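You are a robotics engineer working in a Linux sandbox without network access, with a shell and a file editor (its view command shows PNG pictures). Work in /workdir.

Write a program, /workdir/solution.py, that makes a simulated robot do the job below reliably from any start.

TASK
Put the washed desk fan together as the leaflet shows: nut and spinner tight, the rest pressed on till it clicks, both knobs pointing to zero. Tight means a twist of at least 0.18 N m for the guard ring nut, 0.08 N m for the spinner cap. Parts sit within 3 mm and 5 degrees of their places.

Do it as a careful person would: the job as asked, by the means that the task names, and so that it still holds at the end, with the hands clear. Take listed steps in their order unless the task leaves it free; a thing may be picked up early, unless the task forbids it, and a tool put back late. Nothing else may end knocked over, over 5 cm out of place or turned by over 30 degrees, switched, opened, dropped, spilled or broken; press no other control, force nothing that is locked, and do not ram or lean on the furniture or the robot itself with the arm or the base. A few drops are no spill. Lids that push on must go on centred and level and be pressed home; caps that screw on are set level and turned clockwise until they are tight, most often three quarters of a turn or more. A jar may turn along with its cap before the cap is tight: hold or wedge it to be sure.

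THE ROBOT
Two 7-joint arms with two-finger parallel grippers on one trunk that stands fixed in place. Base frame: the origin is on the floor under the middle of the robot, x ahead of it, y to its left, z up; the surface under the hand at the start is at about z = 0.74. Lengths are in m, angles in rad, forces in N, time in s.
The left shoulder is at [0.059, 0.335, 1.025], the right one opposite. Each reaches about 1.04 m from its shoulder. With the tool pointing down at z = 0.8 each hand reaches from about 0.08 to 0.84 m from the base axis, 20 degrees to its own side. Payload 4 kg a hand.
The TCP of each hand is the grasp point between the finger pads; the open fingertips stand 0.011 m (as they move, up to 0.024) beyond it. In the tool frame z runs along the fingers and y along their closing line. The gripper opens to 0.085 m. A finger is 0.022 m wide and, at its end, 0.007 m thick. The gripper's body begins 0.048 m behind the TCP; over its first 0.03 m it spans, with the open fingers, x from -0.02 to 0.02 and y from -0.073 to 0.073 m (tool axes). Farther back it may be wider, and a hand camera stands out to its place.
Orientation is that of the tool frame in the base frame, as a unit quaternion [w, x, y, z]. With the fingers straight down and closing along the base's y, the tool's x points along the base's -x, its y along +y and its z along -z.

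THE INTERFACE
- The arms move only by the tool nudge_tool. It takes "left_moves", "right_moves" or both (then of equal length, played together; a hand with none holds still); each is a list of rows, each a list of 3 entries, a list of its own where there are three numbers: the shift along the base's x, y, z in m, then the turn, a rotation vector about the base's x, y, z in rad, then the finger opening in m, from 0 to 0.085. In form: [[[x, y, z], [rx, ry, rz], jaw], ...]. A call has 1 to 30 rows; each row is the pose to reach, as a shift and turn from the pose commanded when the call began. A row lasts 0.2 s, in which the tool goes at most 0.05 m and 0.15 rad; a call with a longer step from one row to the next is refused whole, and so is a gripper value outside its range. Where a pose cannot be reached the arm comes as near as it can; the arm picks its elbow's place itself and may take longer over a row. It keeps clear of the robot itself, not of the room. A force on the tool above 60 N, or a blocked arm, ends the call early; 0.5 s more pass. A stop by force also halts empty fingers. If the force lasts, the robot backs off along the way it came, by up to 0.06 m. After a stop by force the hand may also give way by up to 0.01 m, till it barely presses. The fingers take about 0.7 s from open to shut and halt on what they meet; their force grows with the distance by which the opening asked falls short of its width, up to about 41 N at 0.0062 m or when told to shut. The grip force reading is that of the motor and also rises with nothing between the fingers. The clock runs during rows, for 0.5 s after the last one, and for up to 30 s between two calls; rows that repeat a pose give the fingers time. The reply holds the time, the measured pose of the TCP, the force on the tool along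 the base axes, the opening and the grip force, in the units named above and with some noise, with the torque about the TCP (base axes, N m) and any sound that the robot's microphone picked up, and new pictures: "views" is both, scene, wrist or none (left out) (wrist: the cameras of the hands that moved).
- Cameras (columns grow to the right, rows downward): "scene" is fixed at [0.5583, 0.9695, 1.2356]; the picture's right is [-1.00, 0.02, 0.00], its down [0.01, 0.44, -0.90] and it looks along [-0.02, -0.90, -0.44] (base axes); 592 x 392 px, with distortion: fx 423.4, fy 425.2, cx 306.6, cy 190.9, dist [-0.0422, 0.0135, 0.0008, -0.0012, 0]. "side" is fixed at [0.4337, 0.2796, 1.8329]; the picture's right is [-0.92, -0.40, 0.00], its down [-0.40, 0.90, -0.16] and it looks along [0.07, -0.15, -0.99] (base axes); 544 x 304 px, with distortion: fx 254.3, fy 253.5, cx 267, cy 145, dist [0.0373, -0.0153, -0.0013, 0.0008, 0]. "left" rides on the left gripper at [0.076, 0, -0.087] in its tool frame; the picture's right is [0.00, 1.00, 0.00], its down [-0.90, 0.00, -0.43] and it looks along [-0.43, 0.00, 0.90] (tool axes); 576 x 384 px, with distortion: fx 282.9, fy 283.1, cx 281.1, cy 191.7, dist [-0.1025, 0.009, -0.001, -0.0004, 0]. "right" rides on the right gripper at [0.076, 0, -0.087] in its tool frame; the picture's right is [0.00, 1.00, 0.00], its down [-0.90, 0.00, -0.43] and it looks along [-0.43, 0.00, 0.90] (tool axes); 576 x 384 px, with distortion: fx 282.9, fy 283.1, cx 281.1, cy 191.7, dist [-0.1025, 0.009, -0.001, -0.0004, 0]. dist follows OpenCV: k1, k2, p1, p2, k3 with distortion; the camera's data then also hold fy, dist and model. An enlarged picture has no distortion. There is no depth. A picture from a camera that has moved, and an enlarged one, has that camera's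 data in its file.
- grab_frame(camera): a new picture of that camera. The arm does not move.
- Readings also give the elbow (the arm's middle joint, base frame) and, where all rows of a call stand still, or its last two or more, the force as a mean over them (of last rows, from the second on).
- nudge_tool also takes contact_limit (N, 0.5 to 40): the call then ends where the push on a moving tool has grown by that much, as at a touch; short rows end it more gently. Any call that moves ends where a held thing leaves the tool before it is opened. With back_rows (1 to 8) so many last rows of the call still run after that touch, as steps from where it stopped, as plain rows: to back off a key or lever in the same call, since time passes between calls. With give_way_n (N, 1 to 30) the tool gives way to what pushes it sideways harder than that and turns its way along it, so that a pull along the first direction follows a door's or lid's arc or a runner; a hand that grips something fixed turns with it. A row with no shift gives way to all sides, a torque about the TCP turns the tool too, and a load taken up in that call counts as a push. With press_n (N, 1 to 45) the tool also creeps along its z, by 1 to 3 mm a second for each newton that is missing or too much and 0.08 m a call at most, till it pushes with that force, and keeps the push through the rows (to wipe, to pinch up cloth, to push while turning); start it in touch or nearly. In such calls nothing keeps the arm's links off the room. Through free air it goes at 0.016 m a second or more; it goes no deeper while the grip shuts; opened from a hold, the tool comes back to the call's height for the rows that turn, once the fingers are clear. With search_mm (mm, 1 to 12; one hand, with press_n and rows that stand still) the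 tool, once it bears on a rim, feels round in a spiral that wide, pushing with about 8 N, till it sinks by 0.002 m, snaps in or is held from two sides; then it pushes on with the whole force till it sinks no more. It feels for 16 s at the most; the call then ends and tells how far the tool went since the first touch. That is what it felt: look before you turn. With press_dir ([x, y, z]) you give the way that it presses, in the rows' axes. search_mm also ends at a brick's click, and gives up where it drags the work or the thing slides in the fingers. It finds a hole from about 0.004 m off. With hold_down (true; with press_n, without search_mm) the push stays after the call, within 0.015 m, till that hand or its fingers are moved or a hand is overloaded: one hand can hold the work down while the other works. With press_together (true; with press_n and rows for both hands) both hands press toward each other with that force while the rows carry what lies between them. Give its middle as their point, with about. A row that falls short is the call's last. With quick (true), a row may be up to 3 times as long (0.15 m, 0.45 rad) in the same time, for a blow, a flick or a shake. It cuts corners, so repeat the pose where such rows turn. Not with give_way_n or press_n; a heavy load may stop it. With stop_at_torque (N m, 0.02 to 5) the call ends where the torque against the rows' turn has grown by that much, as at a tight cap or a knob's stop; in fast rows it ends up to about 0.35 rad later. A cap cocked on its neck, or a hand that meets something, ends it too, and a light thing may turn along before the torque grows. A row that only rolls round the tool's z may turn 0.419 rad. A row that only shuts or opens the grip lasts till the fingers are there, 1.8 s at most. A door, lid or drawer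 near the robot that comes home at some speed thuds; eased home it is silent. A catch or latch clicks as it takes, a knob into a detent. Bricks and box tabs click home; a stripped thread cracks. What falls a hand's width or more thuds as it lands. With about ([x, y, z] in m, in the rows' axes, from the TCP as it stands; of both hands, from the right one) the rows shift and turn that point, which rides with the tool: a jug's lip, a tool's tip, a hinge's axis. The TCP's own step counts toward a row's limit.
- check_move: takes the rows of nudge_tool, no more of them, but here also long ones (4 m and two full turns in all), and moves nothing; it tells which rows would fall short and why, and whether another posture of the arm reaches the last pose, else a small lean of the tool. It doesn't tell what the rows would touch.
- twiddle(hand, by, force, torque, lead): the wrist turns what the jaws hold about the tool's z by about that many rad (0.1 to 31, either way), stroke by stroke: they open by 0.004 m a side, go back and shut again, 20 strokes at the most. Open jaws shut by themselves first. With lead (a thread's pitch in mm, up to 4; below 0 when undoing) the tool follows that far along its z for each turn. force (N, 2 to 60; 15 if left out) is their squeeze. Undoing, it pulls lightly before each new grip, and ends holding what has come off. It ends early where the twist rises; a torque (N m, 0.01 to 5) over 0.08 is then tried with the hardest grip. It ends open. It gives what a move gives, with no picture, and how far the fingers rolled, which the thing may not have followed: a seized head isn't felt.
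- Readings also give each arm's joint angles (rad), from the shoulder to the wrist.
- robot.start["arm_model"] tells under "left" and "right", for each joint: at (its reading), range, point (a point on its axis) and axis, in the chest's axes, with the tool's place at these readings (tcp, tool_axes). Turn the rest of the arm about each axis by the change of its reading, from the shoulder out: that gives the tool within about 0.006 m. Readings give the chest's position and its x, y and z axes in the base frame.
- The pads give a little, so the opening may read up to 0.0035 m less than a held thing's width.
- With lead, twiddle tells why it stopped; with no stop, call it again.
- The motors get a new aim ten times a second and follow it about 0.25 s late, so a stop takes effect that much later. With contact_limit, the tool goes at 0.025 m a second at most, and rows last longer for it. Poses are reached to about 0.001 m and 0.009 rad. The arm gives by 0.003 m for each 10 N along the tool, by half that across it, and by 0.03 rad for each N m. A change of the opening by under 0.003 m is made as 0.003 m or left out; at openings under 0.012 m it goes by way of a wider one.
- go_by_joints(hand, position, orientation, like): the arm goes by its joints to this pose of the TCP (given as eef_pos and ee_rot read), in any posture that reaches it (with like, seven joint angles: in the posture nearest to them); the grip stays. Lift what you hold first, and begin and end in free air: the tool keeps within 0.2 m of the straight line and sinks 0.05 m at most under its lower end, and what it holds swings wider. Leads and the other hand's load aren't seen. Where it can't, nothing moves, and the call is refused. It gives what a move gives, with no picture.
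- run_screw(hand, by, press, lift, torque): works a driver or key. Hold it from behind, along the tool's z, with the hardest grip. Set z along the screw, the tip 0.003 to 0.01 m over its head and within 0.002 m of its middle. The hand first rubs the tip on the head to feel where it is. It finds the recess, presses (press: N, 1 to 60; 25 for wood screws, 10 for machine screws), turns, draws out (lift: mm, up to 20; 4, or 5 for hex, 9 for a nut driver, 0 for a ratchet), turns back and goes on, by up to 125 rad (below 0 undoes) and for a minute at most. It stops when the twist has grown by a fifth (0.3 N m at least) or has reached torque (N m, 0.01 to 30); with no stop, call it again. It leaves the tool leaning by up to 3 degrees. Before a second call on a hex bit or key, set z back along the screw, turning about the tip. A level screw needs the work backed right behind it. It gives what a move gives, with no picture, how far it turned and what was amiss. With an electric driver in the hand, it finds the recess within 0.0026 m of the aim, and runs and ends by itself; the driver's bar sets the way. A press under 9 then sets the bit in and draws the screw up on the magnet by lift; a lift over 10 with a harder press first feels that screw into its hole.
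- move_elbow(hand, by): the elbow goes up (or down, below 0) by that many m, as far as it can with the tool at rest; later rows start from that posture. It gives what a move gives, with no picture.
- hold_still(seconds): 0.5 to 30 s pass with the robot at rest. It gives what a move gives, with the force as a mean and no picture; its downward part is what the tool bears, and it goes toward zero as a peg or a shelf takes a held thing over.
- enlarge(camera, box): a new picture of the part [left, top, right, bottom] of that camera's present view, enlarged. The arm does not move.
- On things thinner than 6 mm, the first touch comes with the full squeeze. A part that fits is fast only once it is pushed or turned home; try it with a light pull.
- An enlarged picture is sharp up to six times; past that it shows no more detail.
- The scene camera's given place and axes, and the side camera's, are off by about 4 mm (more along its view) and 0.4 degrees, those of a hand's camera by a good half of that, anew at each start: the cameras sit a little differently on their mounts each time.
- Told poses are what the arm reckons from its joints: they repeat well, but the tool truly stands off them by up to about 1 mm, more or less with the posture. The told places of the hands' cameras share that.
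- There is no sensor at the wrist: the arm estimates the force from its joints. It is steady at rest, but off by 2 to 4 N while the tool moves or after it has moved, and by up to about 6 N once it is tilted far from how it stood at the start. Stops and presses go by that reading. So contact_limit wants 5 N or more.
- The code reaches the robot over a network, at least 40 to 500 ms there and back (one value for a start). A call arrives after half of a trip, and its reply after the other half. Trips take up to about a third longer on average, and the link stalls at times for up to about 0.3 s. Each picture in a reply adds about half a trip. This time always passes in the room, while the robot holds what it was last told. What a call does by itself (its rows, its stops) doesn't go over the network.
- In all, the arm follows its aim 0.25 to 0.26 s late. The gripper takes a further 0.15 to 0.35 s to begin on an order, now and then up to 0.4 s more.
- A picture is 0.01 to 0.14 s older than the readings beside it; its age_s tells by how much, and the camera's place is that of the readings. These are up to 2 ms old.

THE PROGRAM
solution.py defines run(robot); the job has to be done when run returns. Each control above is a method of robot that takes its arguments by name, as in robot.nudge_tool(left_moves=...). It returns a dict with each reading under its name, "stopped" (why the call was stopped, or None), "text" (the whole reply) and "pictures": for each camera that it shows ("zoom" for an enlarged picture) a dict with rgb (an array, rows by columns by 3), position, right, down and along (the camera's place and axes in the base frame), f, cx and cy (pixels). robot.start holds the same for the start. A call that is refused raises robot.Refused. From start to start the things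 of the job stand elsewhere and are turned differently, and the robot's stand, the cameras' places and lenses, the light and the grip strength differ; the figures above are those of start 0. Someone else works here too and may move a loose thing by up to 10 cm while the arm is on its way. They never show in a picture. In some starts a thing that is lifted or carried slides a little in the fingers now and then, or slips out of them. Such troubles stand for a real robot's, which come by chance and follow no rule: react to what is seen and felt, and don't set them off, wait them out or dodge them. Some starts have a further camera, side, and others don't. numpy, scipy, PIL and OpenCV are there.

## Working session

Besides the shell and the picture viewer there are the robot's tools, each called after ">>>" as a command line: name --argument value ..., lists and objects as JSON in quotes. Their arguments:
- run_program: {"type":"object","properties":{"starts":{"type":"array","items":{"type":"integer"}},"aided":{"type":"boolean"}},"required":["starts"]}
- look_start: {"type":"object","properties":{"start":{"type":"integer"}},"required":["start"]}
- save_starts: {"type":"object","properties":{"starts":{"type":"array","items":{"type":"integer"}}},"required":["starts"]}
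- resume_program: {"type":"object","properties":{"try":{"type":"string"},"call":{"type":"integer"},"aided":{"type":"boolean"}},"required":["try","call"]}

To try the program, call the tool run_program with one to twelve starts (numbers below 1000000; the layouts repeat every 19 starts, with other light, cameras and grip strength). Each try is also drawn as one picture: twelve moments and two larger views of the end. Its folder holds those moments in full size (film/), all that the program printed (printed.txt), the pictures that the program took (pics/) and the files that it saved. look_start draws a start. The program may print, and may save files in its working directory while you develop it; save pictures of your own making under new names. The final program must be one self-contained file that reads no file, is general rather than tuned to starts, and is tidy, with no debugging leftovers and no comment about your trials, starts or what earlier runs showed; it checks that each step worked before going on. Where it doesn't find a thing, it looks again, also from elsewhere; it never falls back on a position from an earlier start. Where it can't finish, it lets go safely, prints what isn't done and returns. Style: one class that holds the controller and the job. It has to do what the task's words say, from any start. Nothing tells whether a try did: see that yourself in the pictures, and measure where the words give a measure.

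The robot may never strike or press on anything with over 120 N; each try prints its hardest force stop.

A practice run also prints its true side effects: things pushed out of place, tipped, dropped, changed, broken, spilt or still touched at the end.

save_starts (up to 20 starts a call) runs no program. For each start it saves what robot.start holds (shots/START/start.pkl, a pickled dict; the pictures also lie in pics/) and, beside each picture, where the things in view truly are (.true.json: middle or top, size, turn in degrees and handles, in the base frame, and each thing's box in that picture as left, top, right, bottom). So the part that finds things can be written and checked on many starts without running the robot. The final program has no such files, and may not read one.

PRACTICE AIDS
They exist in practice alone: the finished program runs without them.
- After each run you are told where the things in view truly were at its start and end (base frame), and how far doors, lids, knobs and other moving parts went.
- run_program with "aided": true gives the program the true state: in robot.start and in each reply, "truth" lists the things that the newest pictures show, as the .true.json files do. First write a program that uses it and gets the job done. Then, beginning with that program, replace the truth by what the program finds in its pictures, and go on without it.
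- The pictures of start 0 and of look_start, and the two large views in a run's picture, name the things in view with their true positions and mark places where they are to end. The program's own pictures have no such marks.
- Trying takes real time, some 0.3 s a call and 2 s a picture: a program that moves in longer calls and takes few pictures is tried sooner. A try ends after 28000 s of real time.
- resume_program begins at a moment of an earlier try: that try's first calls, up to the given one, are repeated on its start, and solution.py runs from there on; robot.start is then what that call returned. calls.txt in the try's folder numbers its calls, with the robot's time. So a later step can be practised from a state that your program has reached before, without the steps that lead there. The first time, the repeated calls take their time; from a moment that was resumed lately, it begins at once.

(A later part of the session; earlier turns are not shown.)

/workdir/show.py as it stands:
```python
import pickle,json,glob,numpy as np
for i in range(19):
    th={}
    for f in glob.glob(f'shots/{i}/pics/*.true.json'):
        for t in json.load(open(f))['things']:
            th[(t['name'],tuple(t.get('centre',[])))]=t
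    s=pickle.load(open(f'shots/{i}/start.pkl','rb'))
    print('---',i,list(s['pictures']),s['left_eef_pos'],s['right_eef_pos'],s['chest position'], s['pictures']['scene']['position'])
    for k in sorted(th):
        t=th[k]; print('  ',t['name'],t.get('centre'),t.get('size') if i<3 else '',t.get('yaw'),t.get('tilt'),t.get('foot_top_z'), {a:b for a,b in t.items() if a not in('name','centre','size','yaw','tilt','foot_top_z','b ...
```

```bash
cd /workdir && sed -n 421,900p src/b_class.py; cat src/dev_hooks.py; cat build.sh; cat dev/show.py
```

```text
        point = np.r_[spot, TRAY_FLOOR + part.height] - axes @ hold.top
        self.travel(hold.hand, point + .06 * UP, axes)
        self.glide(hold.hand, point - .002 * UP, axes, touch=8)
        self.sightings[hold.name][apart(GRID, spot) < CELL] = .5
        self.release(hold.hand)

    def shift_base(self):
        """Move the bare base to where both arms can work over it, if it does not stand so."""
        def excess(spot):
            near, far = sorted(apart(spot, shoulder) for shoulder in SHOULDER.values())
            pins = max(apart(self.place(name) + spot - self.axis,
                             SHOULDER[self.nearer_hand(peak(self.sightings[name])[0])]) for name in PINS)
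            return 3 * max(0, near - .645) + max(0, far - .68) + 2 * max(0, pins - .69)

        def free(spot):
            edge = rectangle(PLATE, spot, self.yaw)
            return edge[:, 0].min() > front and clearance(np.c_[edge, np.full(len(edge), TABLE)], posts) > .006

        if excess(self.axis) < .03 or not self.trays:
            return
        posts = self.table_posts() * [1, 1, 1, 2]
        front = min(centre[0] for centre, _ in self.trays) - TRAY_HALF[0] - .02
        goals = sorted((self.axis + shift for shift in product(np.arange(-.2, .01, .01), np.arange(-.1, .11, .01))),
                       key=lambda spot: excess(spot) + .05 * apart(spot, self.axis))
        goal = next((spot for spot in goals if all(
            free(spot + (self.axis - spot) * share) for share in (0, .2, .4, .6))), self.axis)
        if excess(goal) > excess(self.axis) - .02:
            return
        hand, boss = self.nearer_hand(self.axis), np.r_[self.axis, BOSS_TOP]
        axes = attitude(heading(hand, boss), .3)
        self.take_turn(hand)
        self.jaw[hand] = .05
        self.hover(hand, boss, axes, .97)
        seen = self.measure(hand, BOSS, boss)
        if not seen:
            raise RuntimeError('the base is no longer where it was seen')
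        point = seen.top - .006 * UP - .014 * axes[:, 2]
        self.glide(hand, within_reach(hand, point + .075 * UP, axes), axes)
        if self.descend(hand, point, axes):
            raise RuntimeError('the fingers met something on the way to the base')
        self.grip(hand, 0.)
        if abs(self.gap(hand) - .0265) > .003:
            raise RuntimeError('the fingers did not close on the base')
        end = point + np.r_[goal - self.axis, 0]
        self.glide(hand, point + .012 * UP, axes, pace=.004)
        self.glide(hand, end + .012 * UP, axes, pace=.012)
        self.glide(hand, end - .002 * UP, axes, pace=.003)
        self.axis = goal
        self.grip(hand, .05)
        self.rise(hand, .08)
        self.sightings['speed disc'][:] = 0
        self.sightings['speed disc'][apart(GRID, self.place('speed knob')) < CELL] = .3
        self.find_fan()

    # Fitting the parts

    def sight_place(self, name):
        """With the part in hand, look past it at where it goes."""
        hold, part = self.hold, PARTS[name]
        cost, axes = self.placing(name, hold)
        if cost == np.inf:
            raise RuntimeError(f'the {name} cannot be brought to its place as it is held')
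        outline, height = (DISC, PLATE_TOP) if name in PINS else self.summit()
        target = np.r_[self.place(name), height]
        self.hover(hold.hand, target, axes, self.fan_top() + part.height + .018 - (axes @ hold.top)[2])
        seen = self.measure(hold.hand, outline, target)
        if not seen or (name in PINS and apart(seen.top, target) > .003):
            raise RuntimeError('the fan is no longer where it was seen')
        self.axis = self.axis + (seen.top - target)[:2]

    def insert(self, name):
        """Lower the held part onto its mate until it rests there."""
        hold, part, hand = self.hold, PARTS[name], self.hold.hand

        def pose(height):
            axes = self.placing(name, hold)[1]
            return np.r_[self.place(name), height] - axes @ hold.top, axes

        def proud():
            return (self.tcp(hand) + self.axes(hand) @ hold.top)[2] - part.rest

        point, axes = pose(self.fan_top() + part.height + .015)
        self.glide(hand, within_reach(hand, point, axes), axes)
        if self.glide(hand, *pose(part.entry + .012), touch=10):
            raise RuntimeError(f'the {name} met something over its place')
        self.check_hold()
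        if self.descend(hand, *pose(part.entry + .002)):
            raise RuntimeError(f'the {name} met something over its place')
        self.glide(hand, *pose(part.rest - .003), touch=7)
        if proud() > part.entry - part.rest - .002:
            self.nudge(hand, [(np.zeros(3), np.zeros(3))] * 4, press_n=10, search_mm=3, press_dir=[0, 0, -1])
        if proud() > max(part.entry - part.rest - .002, .003):
            raise RuntimeError(f'the {name} did not go onto its place')

    def push(self, hand, force):
        """Bear down step by step until a snap is heard or the force is reached, and ease off again."""
        snaps, depth = self.snaps, 0.
        while self.snaps == snaps and self.load(hand) < force and depth < .06:
            step = .003 if self.load(hand) < force - 5 else .0015
            if self.nudge(hand, [(-step * UP / 2, np.zeros(3))] + [(-step * UP, np.zeros(3))] * 3):
                return
            depth += step
        self.nudge(hand, [(depth * share * UP, np.zeros(3)) for share in (.25, .5, .75, 1, 1)])

    def inspect(self, hand, name, axes=None):
        """Look down on a part that was put on the fan; fails if it is not on its place."""
        part = PARTS[name]
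        top = np.r_[self.place(name), part.seat if name in self.done else part.rest]
        self.hover(hand, top, self.axes(hand) if axes is None else axes, max(top[2] + .07, .96))
        seen = self.measure(hand, part.outline, top, depth=True)
        if not seen or apart(seen.top, top) > .004:
            raise RuntimeError(f'the {name} does not show on its place')
        return seen

    def over(self, name):
        """The hand and attitude, as upright as may be, with which to work on a placed part."""
        part, options = PARTS[name], []
        for hand, lean, bearing in product(SIDE, (0., .15, .3), np.arange(-3., 3.2, .1)):
            axes, top = attitude(bearing, lean), np.r_[self.place(name), part.seat]
            cost = strain(hand, top + .035 * UP, axes) + 30 * lean
            if name in PINS and cost < np.inf:
                points = top + .01 * UP + hand_points(part.width + .012, part.width) @ axes.T
                cost += 400 * max(0, .025 - clearance(points, self.fan_posts()[:4]))
            options.append((cost + .5 * (apart(self.tcp(hand), top) > .2), hand, axes))
        return min(options, key=lambda option: option[0])[1:]

    def press(self, name):
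        """Press a part home with the shut fingertips."""
        hand, axes = self.over(name)
        self.take_turn(hand)
        self.jaw[hand] = 0.
        self.inspect(hand, name, axes)
        corner = axes @ [-.011 * (axes[2, 0] > .05), 0, tip_length(0)]
        point = np.r_[self.place(name), PARTS[name].seat] - corner
        self.glide(hand, within_reach(hand, np.r_[point[:2], self.tcp(hand)[2]], axes), axes)
        self.glide(hand, point - .006 * UP, axes, touch=8)
        self.push(hand, 52)
        self.rise(hand, .04)

    def screw(self, name):
        """Run a threaded part down and tighten it."""
        part, (hand, axes) = PARTS[name], self.over(name)
        self.take_turn(hand)
        self.jaw[hand] = part.width + .012
        self.inspect(hand, name, axes)
        outline, height = (BOSS, BOSS_TOP) if name == 'ring nut' else self.summit()
        seen = self.measure(hand, outline, np.r_[self.axis, height])
        if not seen:
            raise RuntimeError('the fan is no longer where it was seen')
        self.axis = seen.top[:2]
        point = np.r_[self.axis, part.rest - part.height + .005 + tip_length(part.width)]
        self.glide(hand, within_reach(hand, np.r_[self.axis, self.tcp(hand)[2]], axes), axes)
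        if self.descend(hand, point, axes):
            raise RuntimeError(f'the fingers met something beside the {name}')
        turned, tight = 0., 0
        while tight < 2:
            reply = self.call('twiddle', hand=hand, by=2. if tight else 12., force=15, lead=1.,
                              torque=.2 if name == 'ring nut' else .14)
            self.jaw[hand] = self.gap(hand)
            turned += reply['fingers rolled']
            tight = tight + 1 if 'twist' in (reply['stopped'] or '') else 0
            if turned > 70:
                raise RuntimeError(f'the {name} turns without getting tight')
        if name == 'ring nut':
            self.tighten(hand, axes)
        self.rise(hand, .05)

    def tighten(self, hand, axes):
        """Give the nut its last turn while pressing down, which keeps the base from turning along."""
        self.glide(hand, self.tcp(hand), axes)
        for _ in range(3):
            self.grip(hand, 0.)
            steps = [(np.zeros(3), -.03 * max(0, k - 4) * UP) for k in range(22)]
            start = self.tcp(hand)
            stopped = self.nudge(hand, steps, press_n=12, stop_at_torque=.4)
            self.glide(hand, start + .0 * UP)
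            self.grip(hand, PARTS['ring nut'].width + .012)
            if stopped and 'torque' in stopped:
                return
            self.glide(hand, start, axes)
        raise RuntimeError('the ring nut did not get tight')

    def fit(self, name):
        """Bring one part to its place and make it fast."""
        part, snaps = PARTS[name], self.snaps
        if name not in self.placed:
            self.pick(name)
            hand = self.hold.hand
            self.sight_place(name)
            self.insert(name)
            if part.fix == 'press' and self.snaps == snaps:
                self.push(hand, 18)
            self.placed.append(name)
            self.release(hand)
        if part.fix == 'press' and self.snaps == snaps:
            self.press(name)
            if self.snaps == snaps:
                raise RuntimeError(f'the {name} did not click')
        if part.fix == 'screw':
            self.screw(name)
        self.done.append(name)
        hand = min(SIDE, key=lambda hand: apart(self.tcp(hand), self.axis))
        self.inspect(hand, name)

    def recover(self):
        """After a trouble: put down what is held, lift the hands clear, and find the fan again."""
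        for hand in SIDE:
            if self.tcp(hand)[2] < 1.02:
                if not self.holding(hand):
                    self.grip(hand, min(OPEN, self.gap(hand) + .012))
                self.rise(hand, .06)
        if self.hold:
            self.put_down()
        self.find_fan()

    def attempt(self, step, *arguments):
        for tries in range(5):
            try:
                if tries:
                    self.recover()
                return step(*arguments)
            except (RuntimeError, self.robot.Refused) as trouble:
                print(f'Trouble: {trouble}.')
        raise RuntimeError('one step failed again and again')

    def run(self):
        try:
            self.attempt(self.survey)
            self.attempt(self.find_fan)
            self.attempt(self.calibrate, ('ring nut', 'rear guard'))
            self.attempt(self.calibrate, ('rotor', 'front guard'))
            self.attempt(self.find_fan)
            self.attempt(self.shift_base)
            for name in PARTS:
                self.attempt(self.fit, name)
        except RuntimeError as trouble:
            print(f'Giving up: {trouble}.')
        for hand in SIDE:
            self.park(hand)
        missing = [name for name in PARTS if name not in self.done]
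        print('Not done: ' + ', '.join(missing) + '.' if missing else 'The fan is assembled.')


def run(robot):
    FanAssembler(robot).run()


# ---------------- DEV HOOKS ----------------
import pickle as _pk, time as _time, traceback as _tb, builtins as _bi
_LOG = []; _REC = []; _TRUTH = {}
np.set_printoptions(precision=4, suppress=True, linewidth=250)
def _log(s, *a): _LOG.append('%6.1f #%d ' % (s.readings['time_s'], s.ncalls) + ' '.join(str(x) for x in a))
_NAMES = {'rear guard': 'rear fan guard', 'ring nut': 'guard ring nut', 'rotor': 'fan rotor', 'spinner': 'spinner cap', 'front guard': 'front fan guard'}
_fit = fit_outline
_CUR = [None]
def fit_outline(pic, outline, centre, span=.008, **kw):
    r = _fit(pic, outline, centre, span, **kw); s = _CUR[0]
    who = [f.name for f in _tb.extract_stack()[:-1] if f.name not in ('w', 'measure')][-1]
    nm = next((n for n, p in PARTS.items() if p.outline is outline), 'disc' if outline is DISC else 'boss' if outline is BOSS else '?')
    _log(s, '    fit[%d]' % len(_REC), who, nm, np.round(r[0], 4), 'd', np.round((r[0] - centre) * 1e3, 1), 'tilt %.3f share %.2f' % r[1:3])
    _REC.append(dict(pic=dict(pic, rgb=cv2.imencode('.jpg', pic['rgb'], [1, 95])[1]), outline=outline, centre=centre, span=span, kw=kw, r=r, who=who, nm=nm))
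    return r
class Dev(FanAssembler):
    ncalls = 0
    def call(s, control, **a):
        r = FanAssembler.call(s, control, **a); s.ncalls += 1
        for l in r['text'].splitlines():
            if 'heard' in l: _log(s, '  ***', l)
        h = a.get('hand') or ('left' if 'left_moves' in a else 'right')
        if control in ('nudge_tool', 'twiddle'):
            opt = {k: v for k, v in a.items() if 'moves' not in k and k != 'hand'}
            extra = {k: r[k] for k in ('fingers rolled', 'strokes') if k in r}
            _log(s, '      .', h, s.tcp(h), 'F', r[h + '_force'], 'Tz', r[h + '_wrist_torque'][2], 'gap', s.gap(h), 'q7', r[h + '_joint angles'][6], opt or '', extra or '', ('STOP ' + r['stopped'][:150]) if r['stopped'] else '')
        tr = r.get('truth')
        for t in (tr['things'] if isinstance(tr, dict) else tr or []): _TRUTH[t['name']] = t
        return r
def _wrap(name):
    f = getattr(FanAssembler, name)
    def w(s, *a, **k):
        _log(s, '>', name, *[x for x in a if isinstance(x, (str, int, float))])
        try: r = f(s, *a, **k)
        except Exception as e:
            if not getattr(e, 'logged', 0): e.logged = 1; _log(s, '!!', name, repr(e))
            raise
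        if name == 'plan_grasp': _log(s, '  plan lean %.2f twist %.2f' % (np.arcsin(r[1][2, 0]), twist_of(a[1], a[2], r[1])), 'top', r[0].top)
        if name == 'calibrate': _log(s, '  mount', {h: np.round(v * 1e3, 1) for h, v in s.mount_error.items()})
        if name in ('find_fan', 'sight_place'): _log(s, '  axis', s.axis, 'yaw %.1f' % np.degrees(s.yaw))
        if name == 'survey': _log(s, '  trays', s.trays)
        if name == 'check_hold': _log(s, '  hold', s.hold.top, 'lean %.3f' % np.arcsin(s.hold.level[2, 0]), 'view', s.hold.view)
        if name == 'insert': _log(s, '  proud %.1f' % (((s.tcp(s.hold.hand) + s.axes(s.hold.hand) @ s.hold.top)[2] - PARTS[a[0]].rest) * 1e3), 'off', np.round(((s.tcp(s.hold.hand) + s.axes(s.hold.hand) @ s.hold.top)[:2] - s.place(a[0])) * 1e3, 1))
        if name == 'fit':
            for n in (_NAMES.get(a[0], a[0]), 'desk fan base'):
                if n in _TRUTH: _log(s, '  TRUE', n, *[_TRUTH[n][k] for k in ('centre', 'yaw', 'tilt', 'foot_top_z')])
        return r
    setattr(Dev, name, w)
for _n in ('survey find_fan calibrate shift_base fit pick plan_grasp check_hold sight_place insert push press screw tighten inspect put_down recover release').split():
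    if hasattr(FanAssembler, _n): _wrap(_n)
def run(robot):
    s = _CUR[0] = Dev(robot); t = _time.process_time()
    try: s.run()
    except BaseException: _LOG.append(_tb.format_exc()); print(_tb.format_exc()[-700:])
    finally:
        _log(s, 'cpu %.0f' % (_time.process_time() - t)); open('log.txt', 'w').write('\n'.join(_LOG) + '\n'); _pk.dump(_REC, open('rec.pkl', 'wb'))
#!/bin/bash
cd /workdir
cat src/a_head.py src/b_class.py > src/final.py
if [ "$1" = final ]; then cp src/final.py solution.py; else cat src/final.py src/dev_hooks.py $2 > solution.py; fi
python3 -c "import solution" && wc -l solution.py
"""show.py RUN i j k ... : draw recorded fits (refit with the present code if R=1)"""
import sys,os,pickle; sys.path[:0]=['src','dev']
from final import *; from ld import sheet
def rec(run): return pickle.load(open('/workdir/runs/%s/rec.pkl'%run,'rb'))
def pic_of(r): return dict(r['pic'],rgb=cv2.imdecode(r['pic']['rgb'],1))
def drawn(r,outline=None,res=None):
    pic=pic_of(r); top,tilt,share=(res or r['r'])[:3]; P,_=contour(pic,outline or r['outline'],top,60)
    if r['kw'].get('hinge') is not None: P=P@spin(r['kw']['hinge']*tilt).T
    im=pic['rgb'].copy()
    for p in project(pic,top+P): cv2.circle(im,(int(round(p[0])),int(round(p[1]))),1,(255,0,0),-1)
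    return im
if __name__=='__main__':
    ims=[];lab=[]
    for a in sys.argv[1:]:
        if '_' in a: R=rec(a); run=a; continue
        r=R[int(a)]; ims.append(drawn(r)); lab.append('%s %s %s %s %.2f'%(run,a,r['who'],r['nm'],r['r'][2]))
    sheet(ims,'/tmp/m.png',int(os.environ.get('C',4)),float(os.environ.get('S',.62)),lab)
```

```bash
cd /workdir && grep -v '      \. ' runs/013_start8/log.txt | cut -c1-200 | sed -n 1,200p; cat runs/013_start8/printed.txt
```

```text
   0.0 #0 > survey
  39.5 #18   trays [(array([ 0.534, -0.232]), -0.05235987901687622), (array([0.53, 0.33]), 0.0)]
  39.5 #18 > find_fan
  51.3 #24     fit[0] see_dials disc [0.4792 0.0725 0.77  ] d [-0.7  0.6  0. ] tilt 0.000 share 1.00
  51.3 #25     fit[1] see_dials disc [ 0.4726 -0.0071  0.77  ] d [-1.4  0.8  0. ] tilt 0.000 share 1.00
  51.3 #25   axis [0.5706 0.0248] yaw -94.7
  51.3 #25 > calibrate
  55.7 #29     fit[2] locate rear guard [0.5587 0.3837 0.78  ] d [ 0.7 -0.3  0. ] tilt 0.000 share 0.94
  62.7 #32     fit[3] calibrate rear guard [0.5613 0.3867 0.7794] d [ 2.5  3.  -0.6] tilt 0.000 share 0.91
  64.4 #34     fit[4] calibrate rear guard [0.5612 0.3869 0.7793] d [ 2.5  3.1 -0.7] tilt 0.000 share 0.96
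  68.2 #37     fit[5] calibrate rear guard [0.5624 0.3864 0.78  ] d [3.7 2.6 0. ] tilt 0.000 share 0.99
  74.6 #40     fit[6] calibrate rear guard [0.5553 0.3871 0.7785] d [-3.4  3.3 -1.5] tilt 0.000 share 0.95
  78.5 #43     fit[7] calibrate rear guard [0.5561 0.3878 0.7789] d [-2.7  4.  -1.1] tilt 0.000 share 0.90
  80.1 #45     fit[8] calibrate rear guard [0.556  0.3877 0.7789] d [-2.7  4.  -1.1] tilt 0.000 share 0.90
  80.1 #45   mount {'left': array([-1.8, -0.3, -1. , -0. , -3.9, -5.4]), 'right': array([0., 0., 0., 0., 0., 0.])}
  80.1 #45 > calibrate
  90.2 #51     fit[9] locate rotor [ 0.454  -0.1808  0.772 ] d [ 0.  -0.8  0. ] tilt 0.000 share 0.99
  97.1 #54     fit[10] calibrate rotor [ 0.4557 -0.1803  0.7738] d [1.7 0.5 1.8] tilt 0.000 share 0.99
  98.8 #56     fit[11] calibrate rotor [ 0.4559 -0.1803  0.7741] d [1.8 0.5 2.1] tilt 0.000 share 0.95
 102.6 #59     fit[12] calibrate rotor [ 0.4562 -0.18    0.7735] d [2.1 0.9 1.5] tilt 0.000 share 0.97
 109.0 #62     fit[13] calibrate rotor [ 0.4538 -0.1792  0.7744] d [-0.2  1.7  2.4] tilt 0.000 share 0.98
 112.8 #65     fit[14] calibrate rotor [ 0.4531 -0.1779  0.7713] d [-0.9  2.9 -0.7] tilt 0.000 share 1.00
 114.5 #67     fit[15] calibrate rotor [ 0.4538 -0.1792  0.7738] d [-0.2  1.6  1.8] tilt 0.000 share 0.99
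 114.5 #67   mount {'left': array([-1.8, -0.3, -1. , -0. , -3.9, -5.4]), 'right': array([-0.6, -1.8,  1.8, -0.3, -1.2,  1.3])}
 114.5 #67 > find_fan
 128.0 #75     fit[16] see_dials disc [0.4811 0.0755 0.77  ] d [-0.9 -0.4  0. ] tilt 0.000 share 1.00
 128.0 #76     fit[17] see_dials disc [ 0.4748 -0.0044  0.77  ] d [-1.2 -0.5  0. ] tilt 0.000 share 1.00
 128.0 #76   axis [0.5727 0.0281] yaw -94.5
 128.0 #76 > shift_base
 128.0 #76 > fit speed knob
 128.0 #76 > pick speed knob
 132.5 #80     fit[18] locate speed knob [0.4107 0.4055 0.761 ] d [-1.3 -0.5  0. ] tilt 0.000 share 0.99
 132.5 #80 > plan_grasp speed knob left 2.3682233404055273
 132.5 #80   plan lean 0.00 twist -0.74 top [0.     0.     0.0111]
 138.2 #83     fit[19] pick speed knob [0.4108 0.4061 0.761 ] d [0.1 0.6 0. ] tilt 0.000 share 0.97
 147.6 #89 > check_hold
 147.6 #90     fit[20] check_hold speed knob [0.4094 0.4068 0.7596] d [-1.4  0.9 -1.6] tilt 0.012 share 0.92
 147.6 #90   hold [0.0004 0.     0.011 ] lean -0.001 view (array([-0.0013, -0.0001,  0.0126]), np.float64(-0.013463344755439538))
 149.4 #91 > sight_place speed knob
 156.0 #94     fit[21] sight_place disc [0.4812 0.0753 0.77  ] d [ 0.1 -0.1  0. ] tilt 0.000 share 1.00
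 156.0 #94   axis [0.5728 0.028 ] yaw -94.5
 156.0 #94 > insert speed knob
 164.9 #96 > check_hold
 164.9 #97     fit[22] check_hold speed knob [0.4822 0.0748 0.8069] d [ 1.3  0.2 -1.2] tilt -0.023 share 0.94
 164.9 #97   hold [0.0004 0.     0.011 ] lean -0.001 view (array([-0.0013, -0.0001,  0.0126]), np.float64(-0.013463344755439538))
 170.0 #101   proud 1.7 off [-0.6  0.2]
 170.0 #101 > push left 18
 177.2 #106 > release left
 180.1 #108 > press speed knob
 189.2 #111 > inspect right speed knob
 195.6 #114     fit[23] inspect speed knob [0.482  0.0751 0.7875] d [ 0.7 -0.2  0.5] tilt 0.000 share 0.80
 204.2 #116 > push right 52
 214.1 #123   *** heard: snap
 217.1 #125 > inspect right speed knob
 220.1 #128     fit[24] inspect speed knob [0.4818 0.0753 0.7896] d [ 0.6 -0.   2.6] tilt 0.000 share 0.76
 220.1 #128   TRUE speed knob [0.481, 0.076, 0.779] -96.0 0 [0.77, 0.787]
 220.1 #128   TRUE desk fan base [0.542, 0.031, 0.835] -95.0 0 [0.74, 0.93]
 220.1 #128 > fit timer knob
 220.1 #128 > pick timer knob
 230.3 #134     fit[25] locate speed knob [0.5099 0.2773 0.761 ] d [-0.1 -0.7  0. ] tilt 0.000 share 0.69
 230.3 #134 > plan_grasp timer knob left 0.11298925598072893
 230.3 #134   plan lean 0.00 twist -2.08 top [0.     0.     0.0111]
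 238.0 #137     fit[26] pick speed knob [0.5097 0.2775 0.761 ] d [-0.2  0.2  0. ] tilt 0.000 share 0.93
 247.4 #143 > check_hold
 247.4 #144     fit[27] check_hold speed knob [0.5096 0.2776 0.76  ] d [ 0.   0.  -1.1] tilt -0.047 share 0.96
 247.4 #144   hold [-0.0007  0.      0.011 ] lean 0.004 view (array([-0.0007,  0.    ,  0.0121]), np.float64(0.05113546326281736))
 249.2 #145 > sight_place timer knob
 253.5 #148     fit[28] sight_place disc [ 0.475  -0.0044  0.77  ] d [0.1 0.1 0. ] tilt 0.000 share 1.00
 253.5 #148   axis [0.5729 0.028 ] yaw -94.5
 253.5 #148 > insert timer knob
 262.2 #150 > check_hold
 262.2 #151     fit[29] check_hold speed knob [ 0.4755 -0.0042  0.8062] d [ 0.7  0.4 -1.3] tilt -0.018 share 0.97
 262.2 #151   hold [-0.0007  0.      0.011 ] lean 0.004 view (array([-0.0007,  0.    ,  0.0121]), np.float64(0.05113546326281736))
 267.3 #155   proud 1.6 off [-0.1 -0. ]
 267.3 #155 > push left 18
 273.2 #159 > release left
 276.0 #161 > press timer knob
 276.0 #161 > inspect left timer knob
 279.3 #164     fit[30] inspect speed knob [ 0.4762 -0.0052  0.7884] d [ 1.2 -0.9  1.4] tilt 0.000 share 0.77
 288.1 #166 > push left 52
 293.8 #170   *** heard: snap
 296.8 #172 > inspect left timer knob
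 299.8 #175     fit[31] inspect speed knob [ 0.475  -0.0046  0.7947] d [-0.  -0.2  7.7] tilt 0.000 share 0.89
 299.8 #175   TRUE timer knob [0.475, -0.004, 0.779] -97.0 0 [0.77, 0.787]
 299.8 #175   TRUE desk fan base [0.542, 0.031, 0.835] -94.0 0 [0.74, 0.93]
 299.8 #175 > fit rear guard
 299.8 #175 > pick rear guard
 306.0 #179     fit[32] locate rear guard [0.559  0.3874 0.78  ] d [-1.  -0.6  0. ] tilt 0.000 share 0.99
 306.0 #179 > plan_grasp rear guard left 0.0
 306.0 #179   plan lean 0.00 twist -0.11 top [ 0.     -0.0785  0.0136]
 310.7 #182     fit[33] pick rear guard [0.5585 0.3876 0.78  ] d [-0.5  0.2  0. ] tilt 0.000 share 0.88
 320.3 #188 > check_hold
 320.3 #189     fit[34] check_hold rear guard [0.5582 0.3873 0.7797] d [-0.2  0.2 -0.4] tilt -0.002 share 0.82
 320.3 #189   hold [-0.0004 -0.0785  0.0137] lean -0.006 view (array([-0.0006, -0.0787,  0.014 ]), np.float64(-0.0043014909267468))
 322.0 #190 > sight_place rear guard
 326.3 #193     fit[35] sight_place boss [0.5718 0.0284 0.888 ] d [-1.1  0.4  0. ] tilt 0.000 share 0.80
 326.3 #193   axis [0.5718 0.0284] yaw -94.5
 326.3 #193 > insert rear guard
 330.9 #195 > check_hold
 330.9 #196     fit[36] check_hold rear guard [0.5709 0.0291 0.9357] d [-0.3  0.1 -0.3] tilt 0.002 share 0.73
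 330.9 #196   hold [-0.0004 -0.0785  0.0137] lean -0.006 view (array([-0.0006, -0.0787,  0.014 ]), np.float64(-0.0043014909267468))
 336.6 #200   proud -0.6 off [-0.3 -0.9]
 336.6 #200 > release left
 339.2 #202 > inspect left rear guard
 342.1 #205     fit[37] inspect rear guard [0.5717 0.0281 0.9063] d [-0.1 -0.3  0.3] tilt 0.000 share 0.64
 342.1 #205   TRUE rear fan guard [0.572, 0.028, 0.888] 48.0 0 [0.87, 0.906]
 342.1 #205   TRUE desk fan base [0.542, 0.031, 0.835] -94.0 0 [0.74, 0.93]
 342.1 #205 > fit ring nut
 342.1 #205 > pick ring nut
 344.3 #208     fit[38] locate ring nut [0.5939 0.2422 0.758 ] d [-0.1  0.2  0. ] tilt 0.000 share 0.99
 344.3 #208 > plan_grasp ring nut left 0.0
 344.3 #208   plan lean 0.00 twist -0.88 top [0.    0.    0.011]
 349.9 #211     fit[39] pick ring nut [0.5937 0.2427 0.758 ] d [-0.2  0.4  0. ] tilt 0.000 share 0.96
 359.8 #217 > check_hold
 359.8 #218     fit[40] check_hold ring nut [0.5929 0.2435 0.7562] d [-0.5  1.3 -1.7] tilt -0.032 share 0.93
 359.8 #218   hold [-0.0004  0.      0.0117] lean 0.002 view (array([-0.0018, -0.0002,  0.0134]), np.float64(0.034181597285599066))
 361.6 #219 > sight_place ring nut
 365.5 #222     fit[41] sight_place boss [0.5719 0.0281 0.888 ] d [ 0.2 -0.4  0. ] tilt 0.000 share 0.70
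 365.5 #222   axis [0.5719 0.0281] yaw -94.5
 365.5 #222 > insert ring nut
 369.9 #224 > check_hold
 369.9 #225     fit[42] check_hold ring nut [0.5714 0.0284 0.9123] d [-0.8  0.5 -1.4] tilt -0.027 share 0.85
 369.9 #225   hold [-0.0004  0.      0.0117] lean 0.002 view (array([-0.0018, -0.0002,  0.0134]), np.float64(0.034181597285599066))
 375.1 #229   proud -0.3 off [-0.1 -0.1]
 375.1 #229 > release left
 377.7 #231 > screw ring nut
 377.7 #231 > inspect left ring nut
 380.4 #234     fit[43] inspect ring nut [0.5716 0.0284 0.8925] d [-0.3  0.4 -0.5] tilt 0.000 share 0.94
 380.4 #235     fit[44] screw boss [0.5719 0.0283 0.888 ] d [-0.1  0.3  0. ] tilt 0.000 share 0.78
 599.0 #244 > tighten left
 608.5 #250 > inspect left ring nut
 611.1 #253     fit[45] inspect ring nut [0.5729 0.0302 0.8864] d [ 1.1  1.9 -0.6] tilt 0.000 share 0.98
 611.1 #253   TRUE guard ring nut [0.573, 0.03, 0.88] 31.0 0 [0.873, 0.887]
 611.1 #253   TRUE desk fan base [0.543, 0.033, 0.835] -95.0 0 [0.74, 0.93]
 611.1 #253 > fit rotor
 611.1 #253 > pick rotor
 620.2 #259     fit[46] locate rotor [ 0.4549 -0.1796  0.772 ] d [-1.1  0.4  0. ] tilt 0.000 share 0.99
 620.2 #259 > plan_grasp rotor right 0.0
 620.2 #259   plan lean 0.00 twist -0.05 top [0.     0.     0.0141]
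 624.7 #262     fit[47] pick rotor [ 0.4547 -0.1798  0.772 ] d [-0.2 -0.2  0. ] tilt 0.000 share 0.97
 632.9 #267 > check_hold
 632.9 #268     fit[48] check_hold rotor [ 0.4527 -0.1804  0.7684] d [-2.  -0.6 -3.7] tilt -0.002 share 0.93
 632.9 #268   hold [0.0005 0.     0.0151] lean 0.003 view (array([-0.0017, -0.0001,  0.0188]), np.float64(0.0048265338897643725))
 634.7 #269 > sight_place rotor
 638.5 #272     fit[49] sight_place ring nut [0.5729 0.0302 0.887 ] d [1.1 1.9 0. ] tilt 0.000 share 0.50
 638.5 #272   axis [0.5729 0.0302] yaw -94.5
 638.5 #272 > insert rotor
 641.3 #274 > check_hold
 641.3 #275     fit[50] check_hold rotor [0.5724 0.0286 0.9671] d [-1.  -1.1 -2.3] tilt 0.009 share 0.93
 641.3 #275   hold [0.0012 0.0004 0.0138] lean -0.012 view (array([-0.0009,  0.0003,  0.0174]), np.float64(-0.010073831716111713))
 647.7 #279   proud 1.3 off [ 0.7 -0.1]
 647.7 #279 > release right
 650.3 #281 > inspect right rotor
 652.9 #284     fit[51] inspect rotor [0.5729 0.0298 0.9195] d [-0.  -0.3 -0.5] tilt 0.000 share 0.94
 652.9 #284   TRUE fan rotor [0.573, 0.03, 0.906] -149.0 0 [0.892, 0.92]
 652.9 #284   TRUE desk fan base [0.543, 0.033, 0.835] -95.0 0 [0.74, 0.93]
 652.9 #284 > fit spinner
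 652.9 #284 > pick spinner
 657.2 #288     fit[52] locate spinner [ 0.4181 -0.2958  0.76  ] d [ 0.1 -1.8  0. ] tilt 0.000 share 1.00
 657.2 #288 > plan_grasp spinner right 0.0
 657.2 #288   plan lean 0.00 twist 0.01 top [0.     0.     0.0111]
 661.5 #291     fit[53] pick spinner [ 0.4182 -0.296   0.76  ] d [ 0.1 -0.2  0. ] tilt 0.000 share 1.00
 670.6 #297 > check_hold
 670.6 #298     fit[54] check_hold spinner [ 0.415  -0.2964  0.7563] d [-3.3 -0.5 -3.8] tilt 0.092 share 0.95
 670.6 #298   hold [-0.0001  0.      0.0114] lean -0.002 view (array([-0.0035,  0.0002,  0.0152]), np.float64(-0.09439546809658256))
 672.5 #299 > sight_place spinner
 677.0 #302     fit[55] sight_place rotor [0.573  0.0299 0.92  ] d [ 0.1 -0.3  0. ] tilt 0.000 share 0.91
 677.0 #302   axis [0.573  0.0299] yaw -94.5
 677.0 #302 > insert spinner
 679.7 #304 > check_hold
 679.7 #305     fit[56] check_hold spinner [0.5704 0.0282 0.9545] d [-2.3 -1.7 -3.5] tilt 0.071 share 0.95
 679.7 #305   hold [-0.0001  0.      0.0114] lean -0.002 view (array([-0.0035,  0.0002,  0.0152]), np.float64(-0.09439546809658256))
 685.0 #309   proud -0.1 off [0.7 0.7]
 685.0 #309 > release right
 688.0 #311 > screw spinner
 688.0 #311 > inspect right spinner
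 690.6 #314     fit[57] inspect spinner [0.5736 0.0303 0.9405] d [0.6 0.4 1.5] tilt 0.000 share 1.00
 690.6 #315     fit[58] screw rotor [0.5737 0.0301 0.92  ] d [0.7 0.2 0. ] tilt 0.000 share 0.49
 811.4 #323 > inspect right spinner
 812.8 #325     fit[59] inspect spinner [0.5735 0.0303 0.9375] d [-0.2  0.2  1.5] tilt 0.000 share 1.00
 812.8 #325   TRUE spinner cap [0.573, 0.03, 0.928] -63.0 0 [0.92, 0.936]
 812.8 #325   TRUE desk fan base [0.543, 0.033, 0.835] -96.0 0 [0.74, 0.93]
 812.8 #325 > fit front guard
 812.8 #325 > pick front guard
 816.6 #329     fit[60] locate front guard [ 0.5912 -0.2673  0.799 ] d [-0.8 -1.3  0. ] tilt 0.000 share 0.75
 816.6 #329 > plan_grasp front guard right 0.0
 816.6 #329   plan lean 0.00 twist -0.01 top [0.     0.     0.0131]
 820.6 #332     fit[61] pick front guard [ 0.5915 -0.2665  0.799 ] d [0.3 0.8 0. ] tilt 0.000 share 0.73
 830.3 #338 > check_hold
 830.3 #339     fit[62] check_hold front guard [ 0.5891 -0.2671  0.7956] d [-2.6 -0.1 -3.7] tilt -0.014 share 0.94
 830.3 #339   hold [-0.0004  0.      0.0125] lean -0.002 view (array([-0.003 , -0.0002,  0.0162]), np.float64(0.01201607650574876))
 832.1 #340 > sight_place front guard
 836.5 #343     fit[63] sight_place rotor [0.5681 0.0306 0.92  ] d [-5.6  0.5  0. ] tilt 0.000 share 0.34
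 836.5 #343 !! sight_place RuntimeError('the fan is no longer where it was seen')
 836.5 #343 > recover
 836.5 #343 > put_down
 844.3 #346 > release right
 847.8 #348 > find_fan
 861.0 #357     fit[64] find_fan rotor [0.5736 0.0299 0.92  ] d [-0.4 -0.1  0. ] tilt 0.000 share 0.51
 861.0 #357   axis [0.5736 0.0299] yaw -94.5
Trouble: the fan is no longer where it was seen.
Trouble: the fan is no longer where it was seen.
Trouble: the fan is no longer where it was seen.
Trouble: the fan is no longer where it was seen.
Trouble: the fan is no longer where it was seen.
Giving up: one step failed again and again.
Not done: front guard, hub cover.
```

View /workdir/runs/013_start8/film.png

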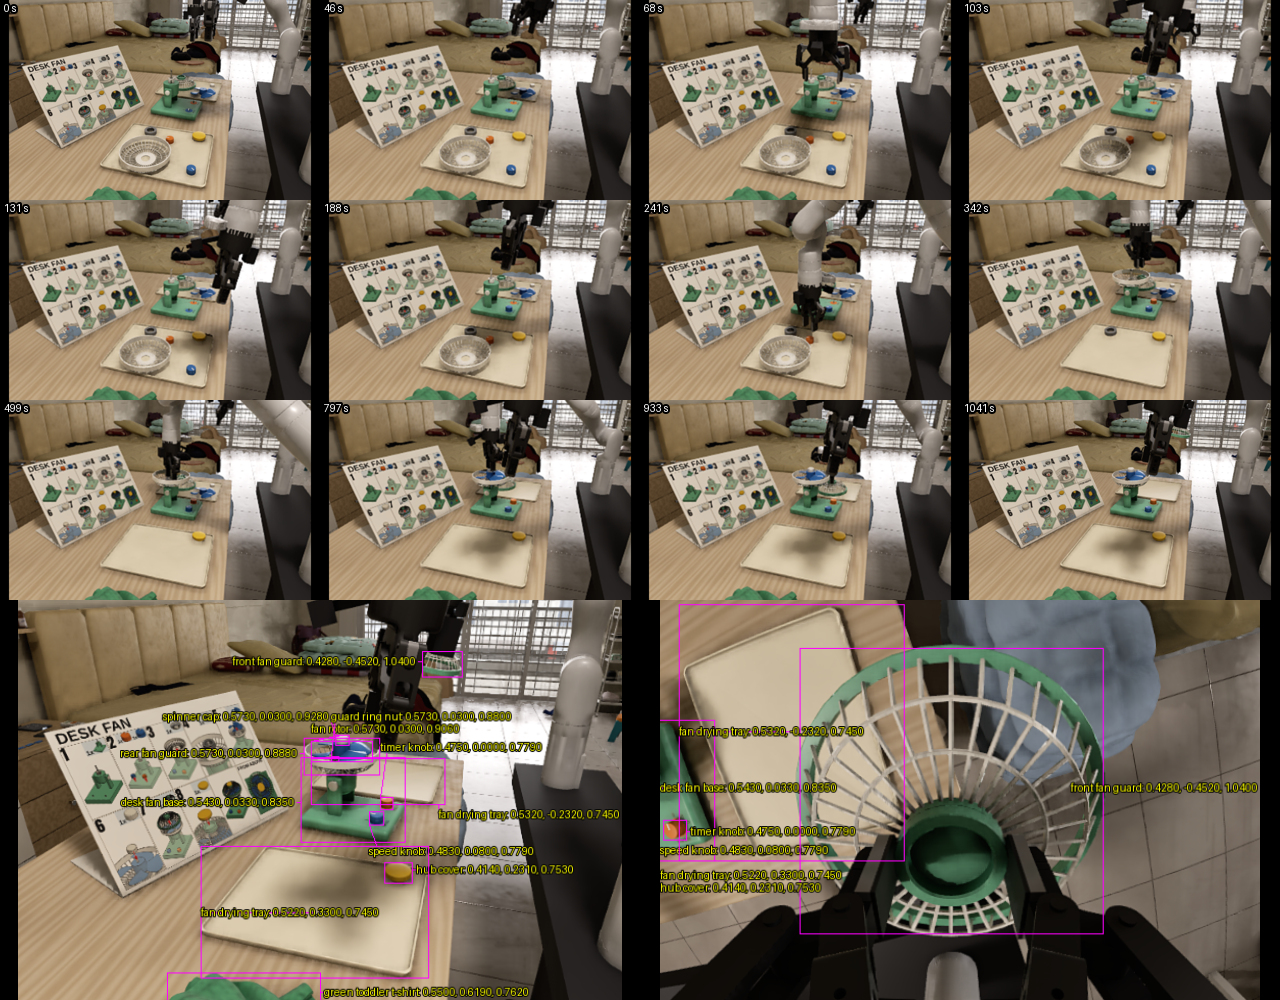

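```bash
cd /workdir && awk '$1>=380 && $1<=612' runs/013_start8/log.txt | cut -c1-330; awk '$1>=690 && $1<=812' runs/013_start8/log.txt | cut -c1-330
```

```text
 380.4 #233       . left [0.5188 0.0579 0.9631] F [0.2, 0.2, 1.0] Tz 0.09 gap 0.0571 q7 -0.087   
 380.4 #234     fit[43] inspect ring nut [0.5716 0.0284 0.8925] d [-0.3  0.4 -0.5] tilt 0.000 share 0.94
 380.4 #235     fit[44] screw boss [0.5719 0.0283 0.888 ] d [-0.1  0.3  0. ] tilt 0.000 share 0.78
 382.1 #236       . left [0.5719 0.0274 0.9637] F [-0.3, 1.0, 1.0] Tz -0.09 gap 0.0571 q7 -0.073   
 385.2 #237       . left [0.572  0.0291 0.9115] F [0.3, 0.1, 1.0] Tz 0.19 gap 0.0568 q7 -0.077 {'contact_limit': 10}  
 386.4 #238       . left [0.5716 0.0277 0.9089] F [0.0, 0.5, 0.4] Tz 0.05 gap 0.0568 q7 -0.077 {'contact_limit': 10}  
 387.6 #239       . left [0.5722 0.0287 0.9058] F [0.0, 1.0, 0.7] Tz 0.13 gap 0.0568 q7 -0.086 {'contact_limit': 10}  
 438.9 #240       . left [0.5717 0.0278 0.9037] F [0.4, 0.6, 1.4] Tz 0.09 gap 0.0672 q7 2.224 {'by': 12.0, 'force': 15, 'lead': 1.0, 'torque': 0.2} {'fingers rolled': 12.008, 'strokes': 5} 
 498.7 #241       . left [0.5716 0.0276 0.9021] F [-0.1, 0.8, 0.7] Tz 0.18 gap 0.0672 q7 1.724 {'by': 12.0, 'force': 15, 'lead': 1.0, 'torque': 0.2} {'fingers rolled': 12.008, 'strokes': 5} 
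 561.0 #242       . left [0.5729 0.0295 0.8999] F [0.3, 0.8, 0.6] Tz 0.16 gap 0.0668 q7 1.216 {'by': 12.0, 'force': 15, 'lead': 1.0, 'torque': 0.2} {'fingers rolled': 12.008, 'strokes': 5} 
 586.9 #243       . left [0.5729 0.0296 0.9001] F [0.0, 1.8, 0.8] Tz 0.05 gap 0.0668 q7 0.131 {'by': 12.0, 'force': 15, 'lead': 1.0, 'torque': 0.2} {'fingers rolled': 1.745, 'strokes': 4} STOP the twist at the wrist rose to the torque asked for
 599.0 #244       . left [0.573  0.0299 0.9002] F [0.1, 1.3, 0.0] Tz -0.05 gap 0.0668 q7 0.147 {'by': 2.0, 'force': 15, 'lead': 1.0, 'torque': 0.2} {'fingers rolled': 0.0, 'strokes': 2} STOP the twist at the wrist rose to the torque asked for
 599.0 #244 > tighten left
 600.4 #245       . left [0.5733 0.0296 0.9004] F [0.4, -0.4, 0.5] Tz -0.03 gap 0.0668 q7 -0.047   
 602.3 #246       . left [0.5737 0.0298 0.9005] F [3.6, 1.0, 0.4] Tz 0.2 gap 0.0461 q7 -0.047   
 604.3 #247       . left [0.5735 0.03   0.9003] F [1.5, 1.6, 0.7] Tz 0.02 gap 0.0461 q7 -0.031 {'press_n': 12, 'stop_at_torque': 0.4}  STOP stopped in row 8 (left hand): the torque grew by the amount asked; the commanded pose is now the measured one
 605.5 #248       . left [0.5737 0.0297 0.9003] F [0.4, 2.2, 1.3] Tz -0.31 gap 0.0461 q7 -0.037   
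 606.9 #249       . left [0.5738 0.0296 0.9003] F [0.4, 1.2, 1.2] Tz -0.01 gap 0.058 q7 -0.038   
 608.5 #250       . left [0.5741 0.03   0.951 ] F [0.2, 0.7, -0.2] Tz -0.24 gap 0.0576 q7 -0.035   
 608.5 #250 > inspect left ring nut
 609.8 #251       . left [0.5738 0.0299 0.9594] F [0.7, 0.2, 0.2] Tz -0.05 gap 0.0576 q7 -0.035   
 611.1 #252       . left [0.5199 0.0575 0.9603] F [0.7, 0.0, 0.6] Tz 0.06 gap 0.058 q7 -0.047   
 611.1 #253     fit[45] inspect ring nut [0.5729 0.0302 0.8864] d [ 1.1  1.9 -0.6] tilt 0.000 share 0.98
 611.1 #253   TRUE guard ring nut [0.573, 0.03, 0.88] 31.0 0 [0.873, 0.887]
 611.1 #253   TRUE desk fan base [0.543, 0.033, 0.835] -95.0 0 [0.74, 0.93]
 611.1 #253 > fit rotor
 611.1 #253 > pick rotor
 690.6 #313       . right [ 0.5227 -0.0043  1.0084] F [2.4, 0.3, -2.5] Tz 0.13 gap 0.0396 q7 -0.079   
 690.6 #314     fit[57] inspect spinner [0.5736 0.0303 0.9405] d [0.6 0.4 1.5] tilt 0.000 share 1.00
 690.6 #315     fit[58] screw rotor [0.5737 0.0301 0.92  ] d [0.7 0.2 0. ] tilt 0.000 share 0.49
 692.4 #316       . right [0.5743 0.0303 1.009 ] F [-2.0, 1.6, -0.6] Tz -0.07 gap 0.0396 q7 -0.056   
 695.5 #317       . right [0.5736 0.0302 0.9576] F [2.3, 0.1, -0.6] Tz 0.2 gap 0.0393 q7 -0.065 {'contact_limit': 10}  
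 696.6 #318       . right [0.5735 0.0299 0.9554] F [1.6, -0.1, -1.1] Tz 0.08 gap 0.0396 q7 -0.073 {'contact_limit': 10}  
 697.9 #319       . right [0.5735 0.0301 0.9523] F [1.4, 0.0, -0.8] Tz 0.01 gap 0.0396 q7 -0.072 {'contact_limit': 10}  
 747.3 #320       . right [0.5733 0.0302 0.9515] F [0.7, 1.5, -1.2] Tz -0.02 gap 0.0411 q7 -2.436 {'by': 12.0, 'force': 15, 'lead': 1.0, 'torque': 0.14} {'fingers rolled': 12.008, 'strokes': 5} 
 797.5 #321       . right [0.5731 0.0302 0.9512] F [0.2, -0.2, 1.3] Tz 0.03 gap 0.0411 q7 -0.03 {'by': 12.0, 'force': 15, 'lead': 1.0, 'torque': 0.14} {'fingers rolled': 6.65, 'strokes': 5} STOP the twist at the wrist rose to the torque asked for
 809.8 #322       . right [0.5731 0.0301 0.9514] F [1.1, 1.0, -0.3] Tz 0.01 gap 0.0417 q7 -0.14 {'by': 2.0, 'force': 15, 'lead': 1.0, 'torque': 0.14} {'fingers rolled': 0.035, 'strokes': 2} STOP the twist at the wrist rose to the torque asked for
 811.4 #323       . right [0.5731 0.03   1.0014] F [0.9, 0.1, 1.5] Tz 0.17 gap 0.0417 q7 -0.133   
 811.4 #323 > inspect right spinner
```

```bash
cd /workdir && awk '$1>=164 && $1<=218' runs/013_start8/log.txt | cut -c1-230; sed -n '236,250p;322,330p' runs/013_start8/calls.txt | cut -c1-200; ls runs/012_start19 runs/009_start8 runs/011_start8
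```

```text
 164.9 #96       . left [0.4812 0.0747 0.8191] F [-0.2, 1.7, 1.0] Tz -0.02 gap 0.0275 q7 2.126 {'contact_limit': 10}  
 164.9 #96 > check_hold
 164.9 #97     fit[22] check_hold speed knob [0.4822 0.0748 0.8069] d [ 1.3  0.2 -1.2] tilt -0.023 share 0.94
 164.9 #97   hold [0.0004 0.     0.011 ] lean -0.001 view (array([-0.0013, -0.0001,  0.0126]), np.float64(-0.013463344755439538))
 166.2 #98       . left [0.4821 0.076  0.8148] F [0.2, -0.1, 0.0] Tz 0.13 gap 0.0275 q7 2.135 {'contact_limit': 10}  
 167.4 #99       . left [0.4815 0.0752 0.8123] F [0.4, 0.9, 0.5] Tz 0.26 gap 0.0275 q7 2.128 {'contact_limit': 10}  
 168.6 #100       . left [0.4817 0.0751 0.8089] F [0.2, 0.7, 0.3] Tz 0.16 gap 0.0275 q7 2.108 {'contact_limit': 10}  
 170.0 #101       . left [0.481  0.0757 0.7997] F [-1.6, 1.1, 2.3] Tz 0.16 gap 0.0275 q7 2.119 {'contact_limit': 7}  STOP stopped in row 2 (left hand): the force on the tool changed by as much as was asked; the commanded pose now 
 170.0 #101   proud 1.7 off [-0.6  0.2]
 170.0 #101 > push left 18
 171.4 #102       . left [0.481  0.0757 0.7995] F [-3.0, 2.0, 7.3] Tz 0.16 gap 0.0275 q7 2.117   
 172.8 #103       . left [0.4809 0.0757 0.7994] F [-4.5, 3.1, 13.1] Tz 0.17 gap 0.0275 q7 2.115   
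 174.2 #104       . left [0.4809 0.0757 0.7994] F [-5.0, 3.5, 15.1] Tz 0.16 gap 0.0275 q7 2.115   
 175.6 #105       . left [0.4809 0.0757 0.7993] F [-6.0, 4.2, 18.9] Tz 0.16 gap 0.0275 q7 2.114   
 177.2 #106       . left [0.481  0.0757 0.7996] F [-1.2, 0.8, 1.9] Tz 0.15 gap 0.0275 q7 2.117   
 177.2 #106 > release left
 178.6 #107       . left [0.481  0.0757 0.7996] F [-1.1, 0.8, 1.3] Tz 0.16 gap 0.0399 q7 2.117   
 180.1 #108       . left [0.4806 0.0757 0.8393] F [0.3, 0.9, 0.2] Tz -0.09 gap 0.0399 q7 2.142   
 180.1 #108 > press speed knob
 182.6 #109       . left [0.4809 0.0754 1.0801] F [-0.4, 1.3, 1.0] Tz -0.06 gap 0.0399 q7 2.258   
 187.6 #110       . left [0.4273 0.4055 1.0795] F [-0.5, 0.7, 1.0] Tz -0.14 gap 0.0399 q7 0.342   
 189.2 #111       . left [0.4204 0.4506 1.08  ] F [-0.6, 0.5, 0.5] Tz 0.0 gap 0.0399 q7 0.007   
 189.2 #111 > inspect right speed knob
 194.0 #112       . right [0.5166 0.0265 1.0794] F [1.5, -0.1, 1.7] Tz -0.03 gap 0.0 q7 1.431   
 195.6 #113       . right [0.5174 0.0258 0.9598] F [2.1, 0.1, 0.1] Tz 0.08 gap 0.0 q7 1.391   
 195.6 #114     fit[23] inspect speed knob [0.482  0.0751 0.7875] d [ 0.7 -0.2  0.5] tilt 0.000 share 0.80
 197.3 #115       . right [0.4804 0.0761 0.9606] F [1.8, -0.6, 0.3] Tz -0.08 gap 0.0 q7 1.288   
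 204.2 #116       . right [0.4818 0.075  0.8125] F [0.5, -0.8, 2.1] Tz 0.06 gap 0.0 q7 1.264 {'contact_limit': 8}  STOP stopped in row 5 (right hand): the force on the tool changed by as much as was asked; the commanded pose now l
 204.2 #116 > push right 52
 205.6 #117       . right [0.4819 0.075  0.8124] F [-0.6, -2.0, 6.3] Tz 0.06 gap 0.0 q7 1.262   
 207.0 #118       . right [0.4819 0.0751 0.8123] F [-2.2, -3.7, 11.3] Tz 0.07 gap 0.0 q7 1.262   
 208.4 #119       . right [0.4819 0.0751 0.8122] F [-3.4, -5.0, 16.0] Tz 0.06 gap 0.0 q7 1.262   
 209.8 #120       . right [0.4819 0.0751 0.8122] F [-4.7, -6.4, 20.9] Tz 0.08 gap 0.0 q7 1.262   
 211.2 #121       . right [0.4819 0.0751 0.8121] F [-6.1, -7.8, 25.6] Tz 0.08 gap 0.0 q7 1.262   
 212.7 #122       . right [0.4823 0.0751 0.8118] F [-7.0, -8.9, 30.0] Tz 0.07 gap 0.0 q7 1.262   
 214.1 #123   *** heard: snap
 214.1 #123       . right [0.4819 0.075  0.8109] F [-8.8, -9.8, 33.8] Tz 0.18 gap 0.0 q7 1.26   
 215.7 #124       . right [0.4819 0.0748 0.812 ] F [0.0, -0.8, 1.4] Tz 0.14 gap 0.0 q7 1.262   
 217.1 #125       . right [0.4815 0.0745 0.8524] F [-0.1, 0.4, 1.3] Tz 0.02 gap 0.0 q7 1.271   
 217.1 #125 > inspect right speed knob
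236 382.1 s nudge_tool
237 385.2 s nudge_tool
238 386.4 s nudge_tool
239 387.6 s nudge_tool
240 438.9 s twiddle
241 498.7 s twiddle
242 561.0 s twiddle
243 586.9 s twiddle
244 599.0 s twiddle
245 600.4 s nudge_tool
246 602.3 s nudge_tool
247 604.3 s nudge_tool
248 605.5 s nudge_tool
249 606.9 s nudge_tool
250 608.5 s nudge_tool
322 809.8 s twiddle
323 811.4 s nudge_tool
324 812.8 s nudge_tool
325 812.9 s enlarge
326 815.4 s nudge_tool
327 816.6 s nudge_tool
328 816.7 s grab_frame
329 817.4 s enlarge
330 819.0 s nudge_tool
runs/009_start8:
calls.txt
end_side.png
film.png
front_held.png
front_hover.png
front_side.png
front_side2.png
hub_hover.png
hub_side.png
printed.txt
solution.py
spin_held.png
spin_hover.png
spin_side.png

runs/011_start8:
calls.txt
film.png
printed.txt
solution.py

runs/012_start19:
calls.txt
data.pkl
film.png
printed.txt
solution.py
```

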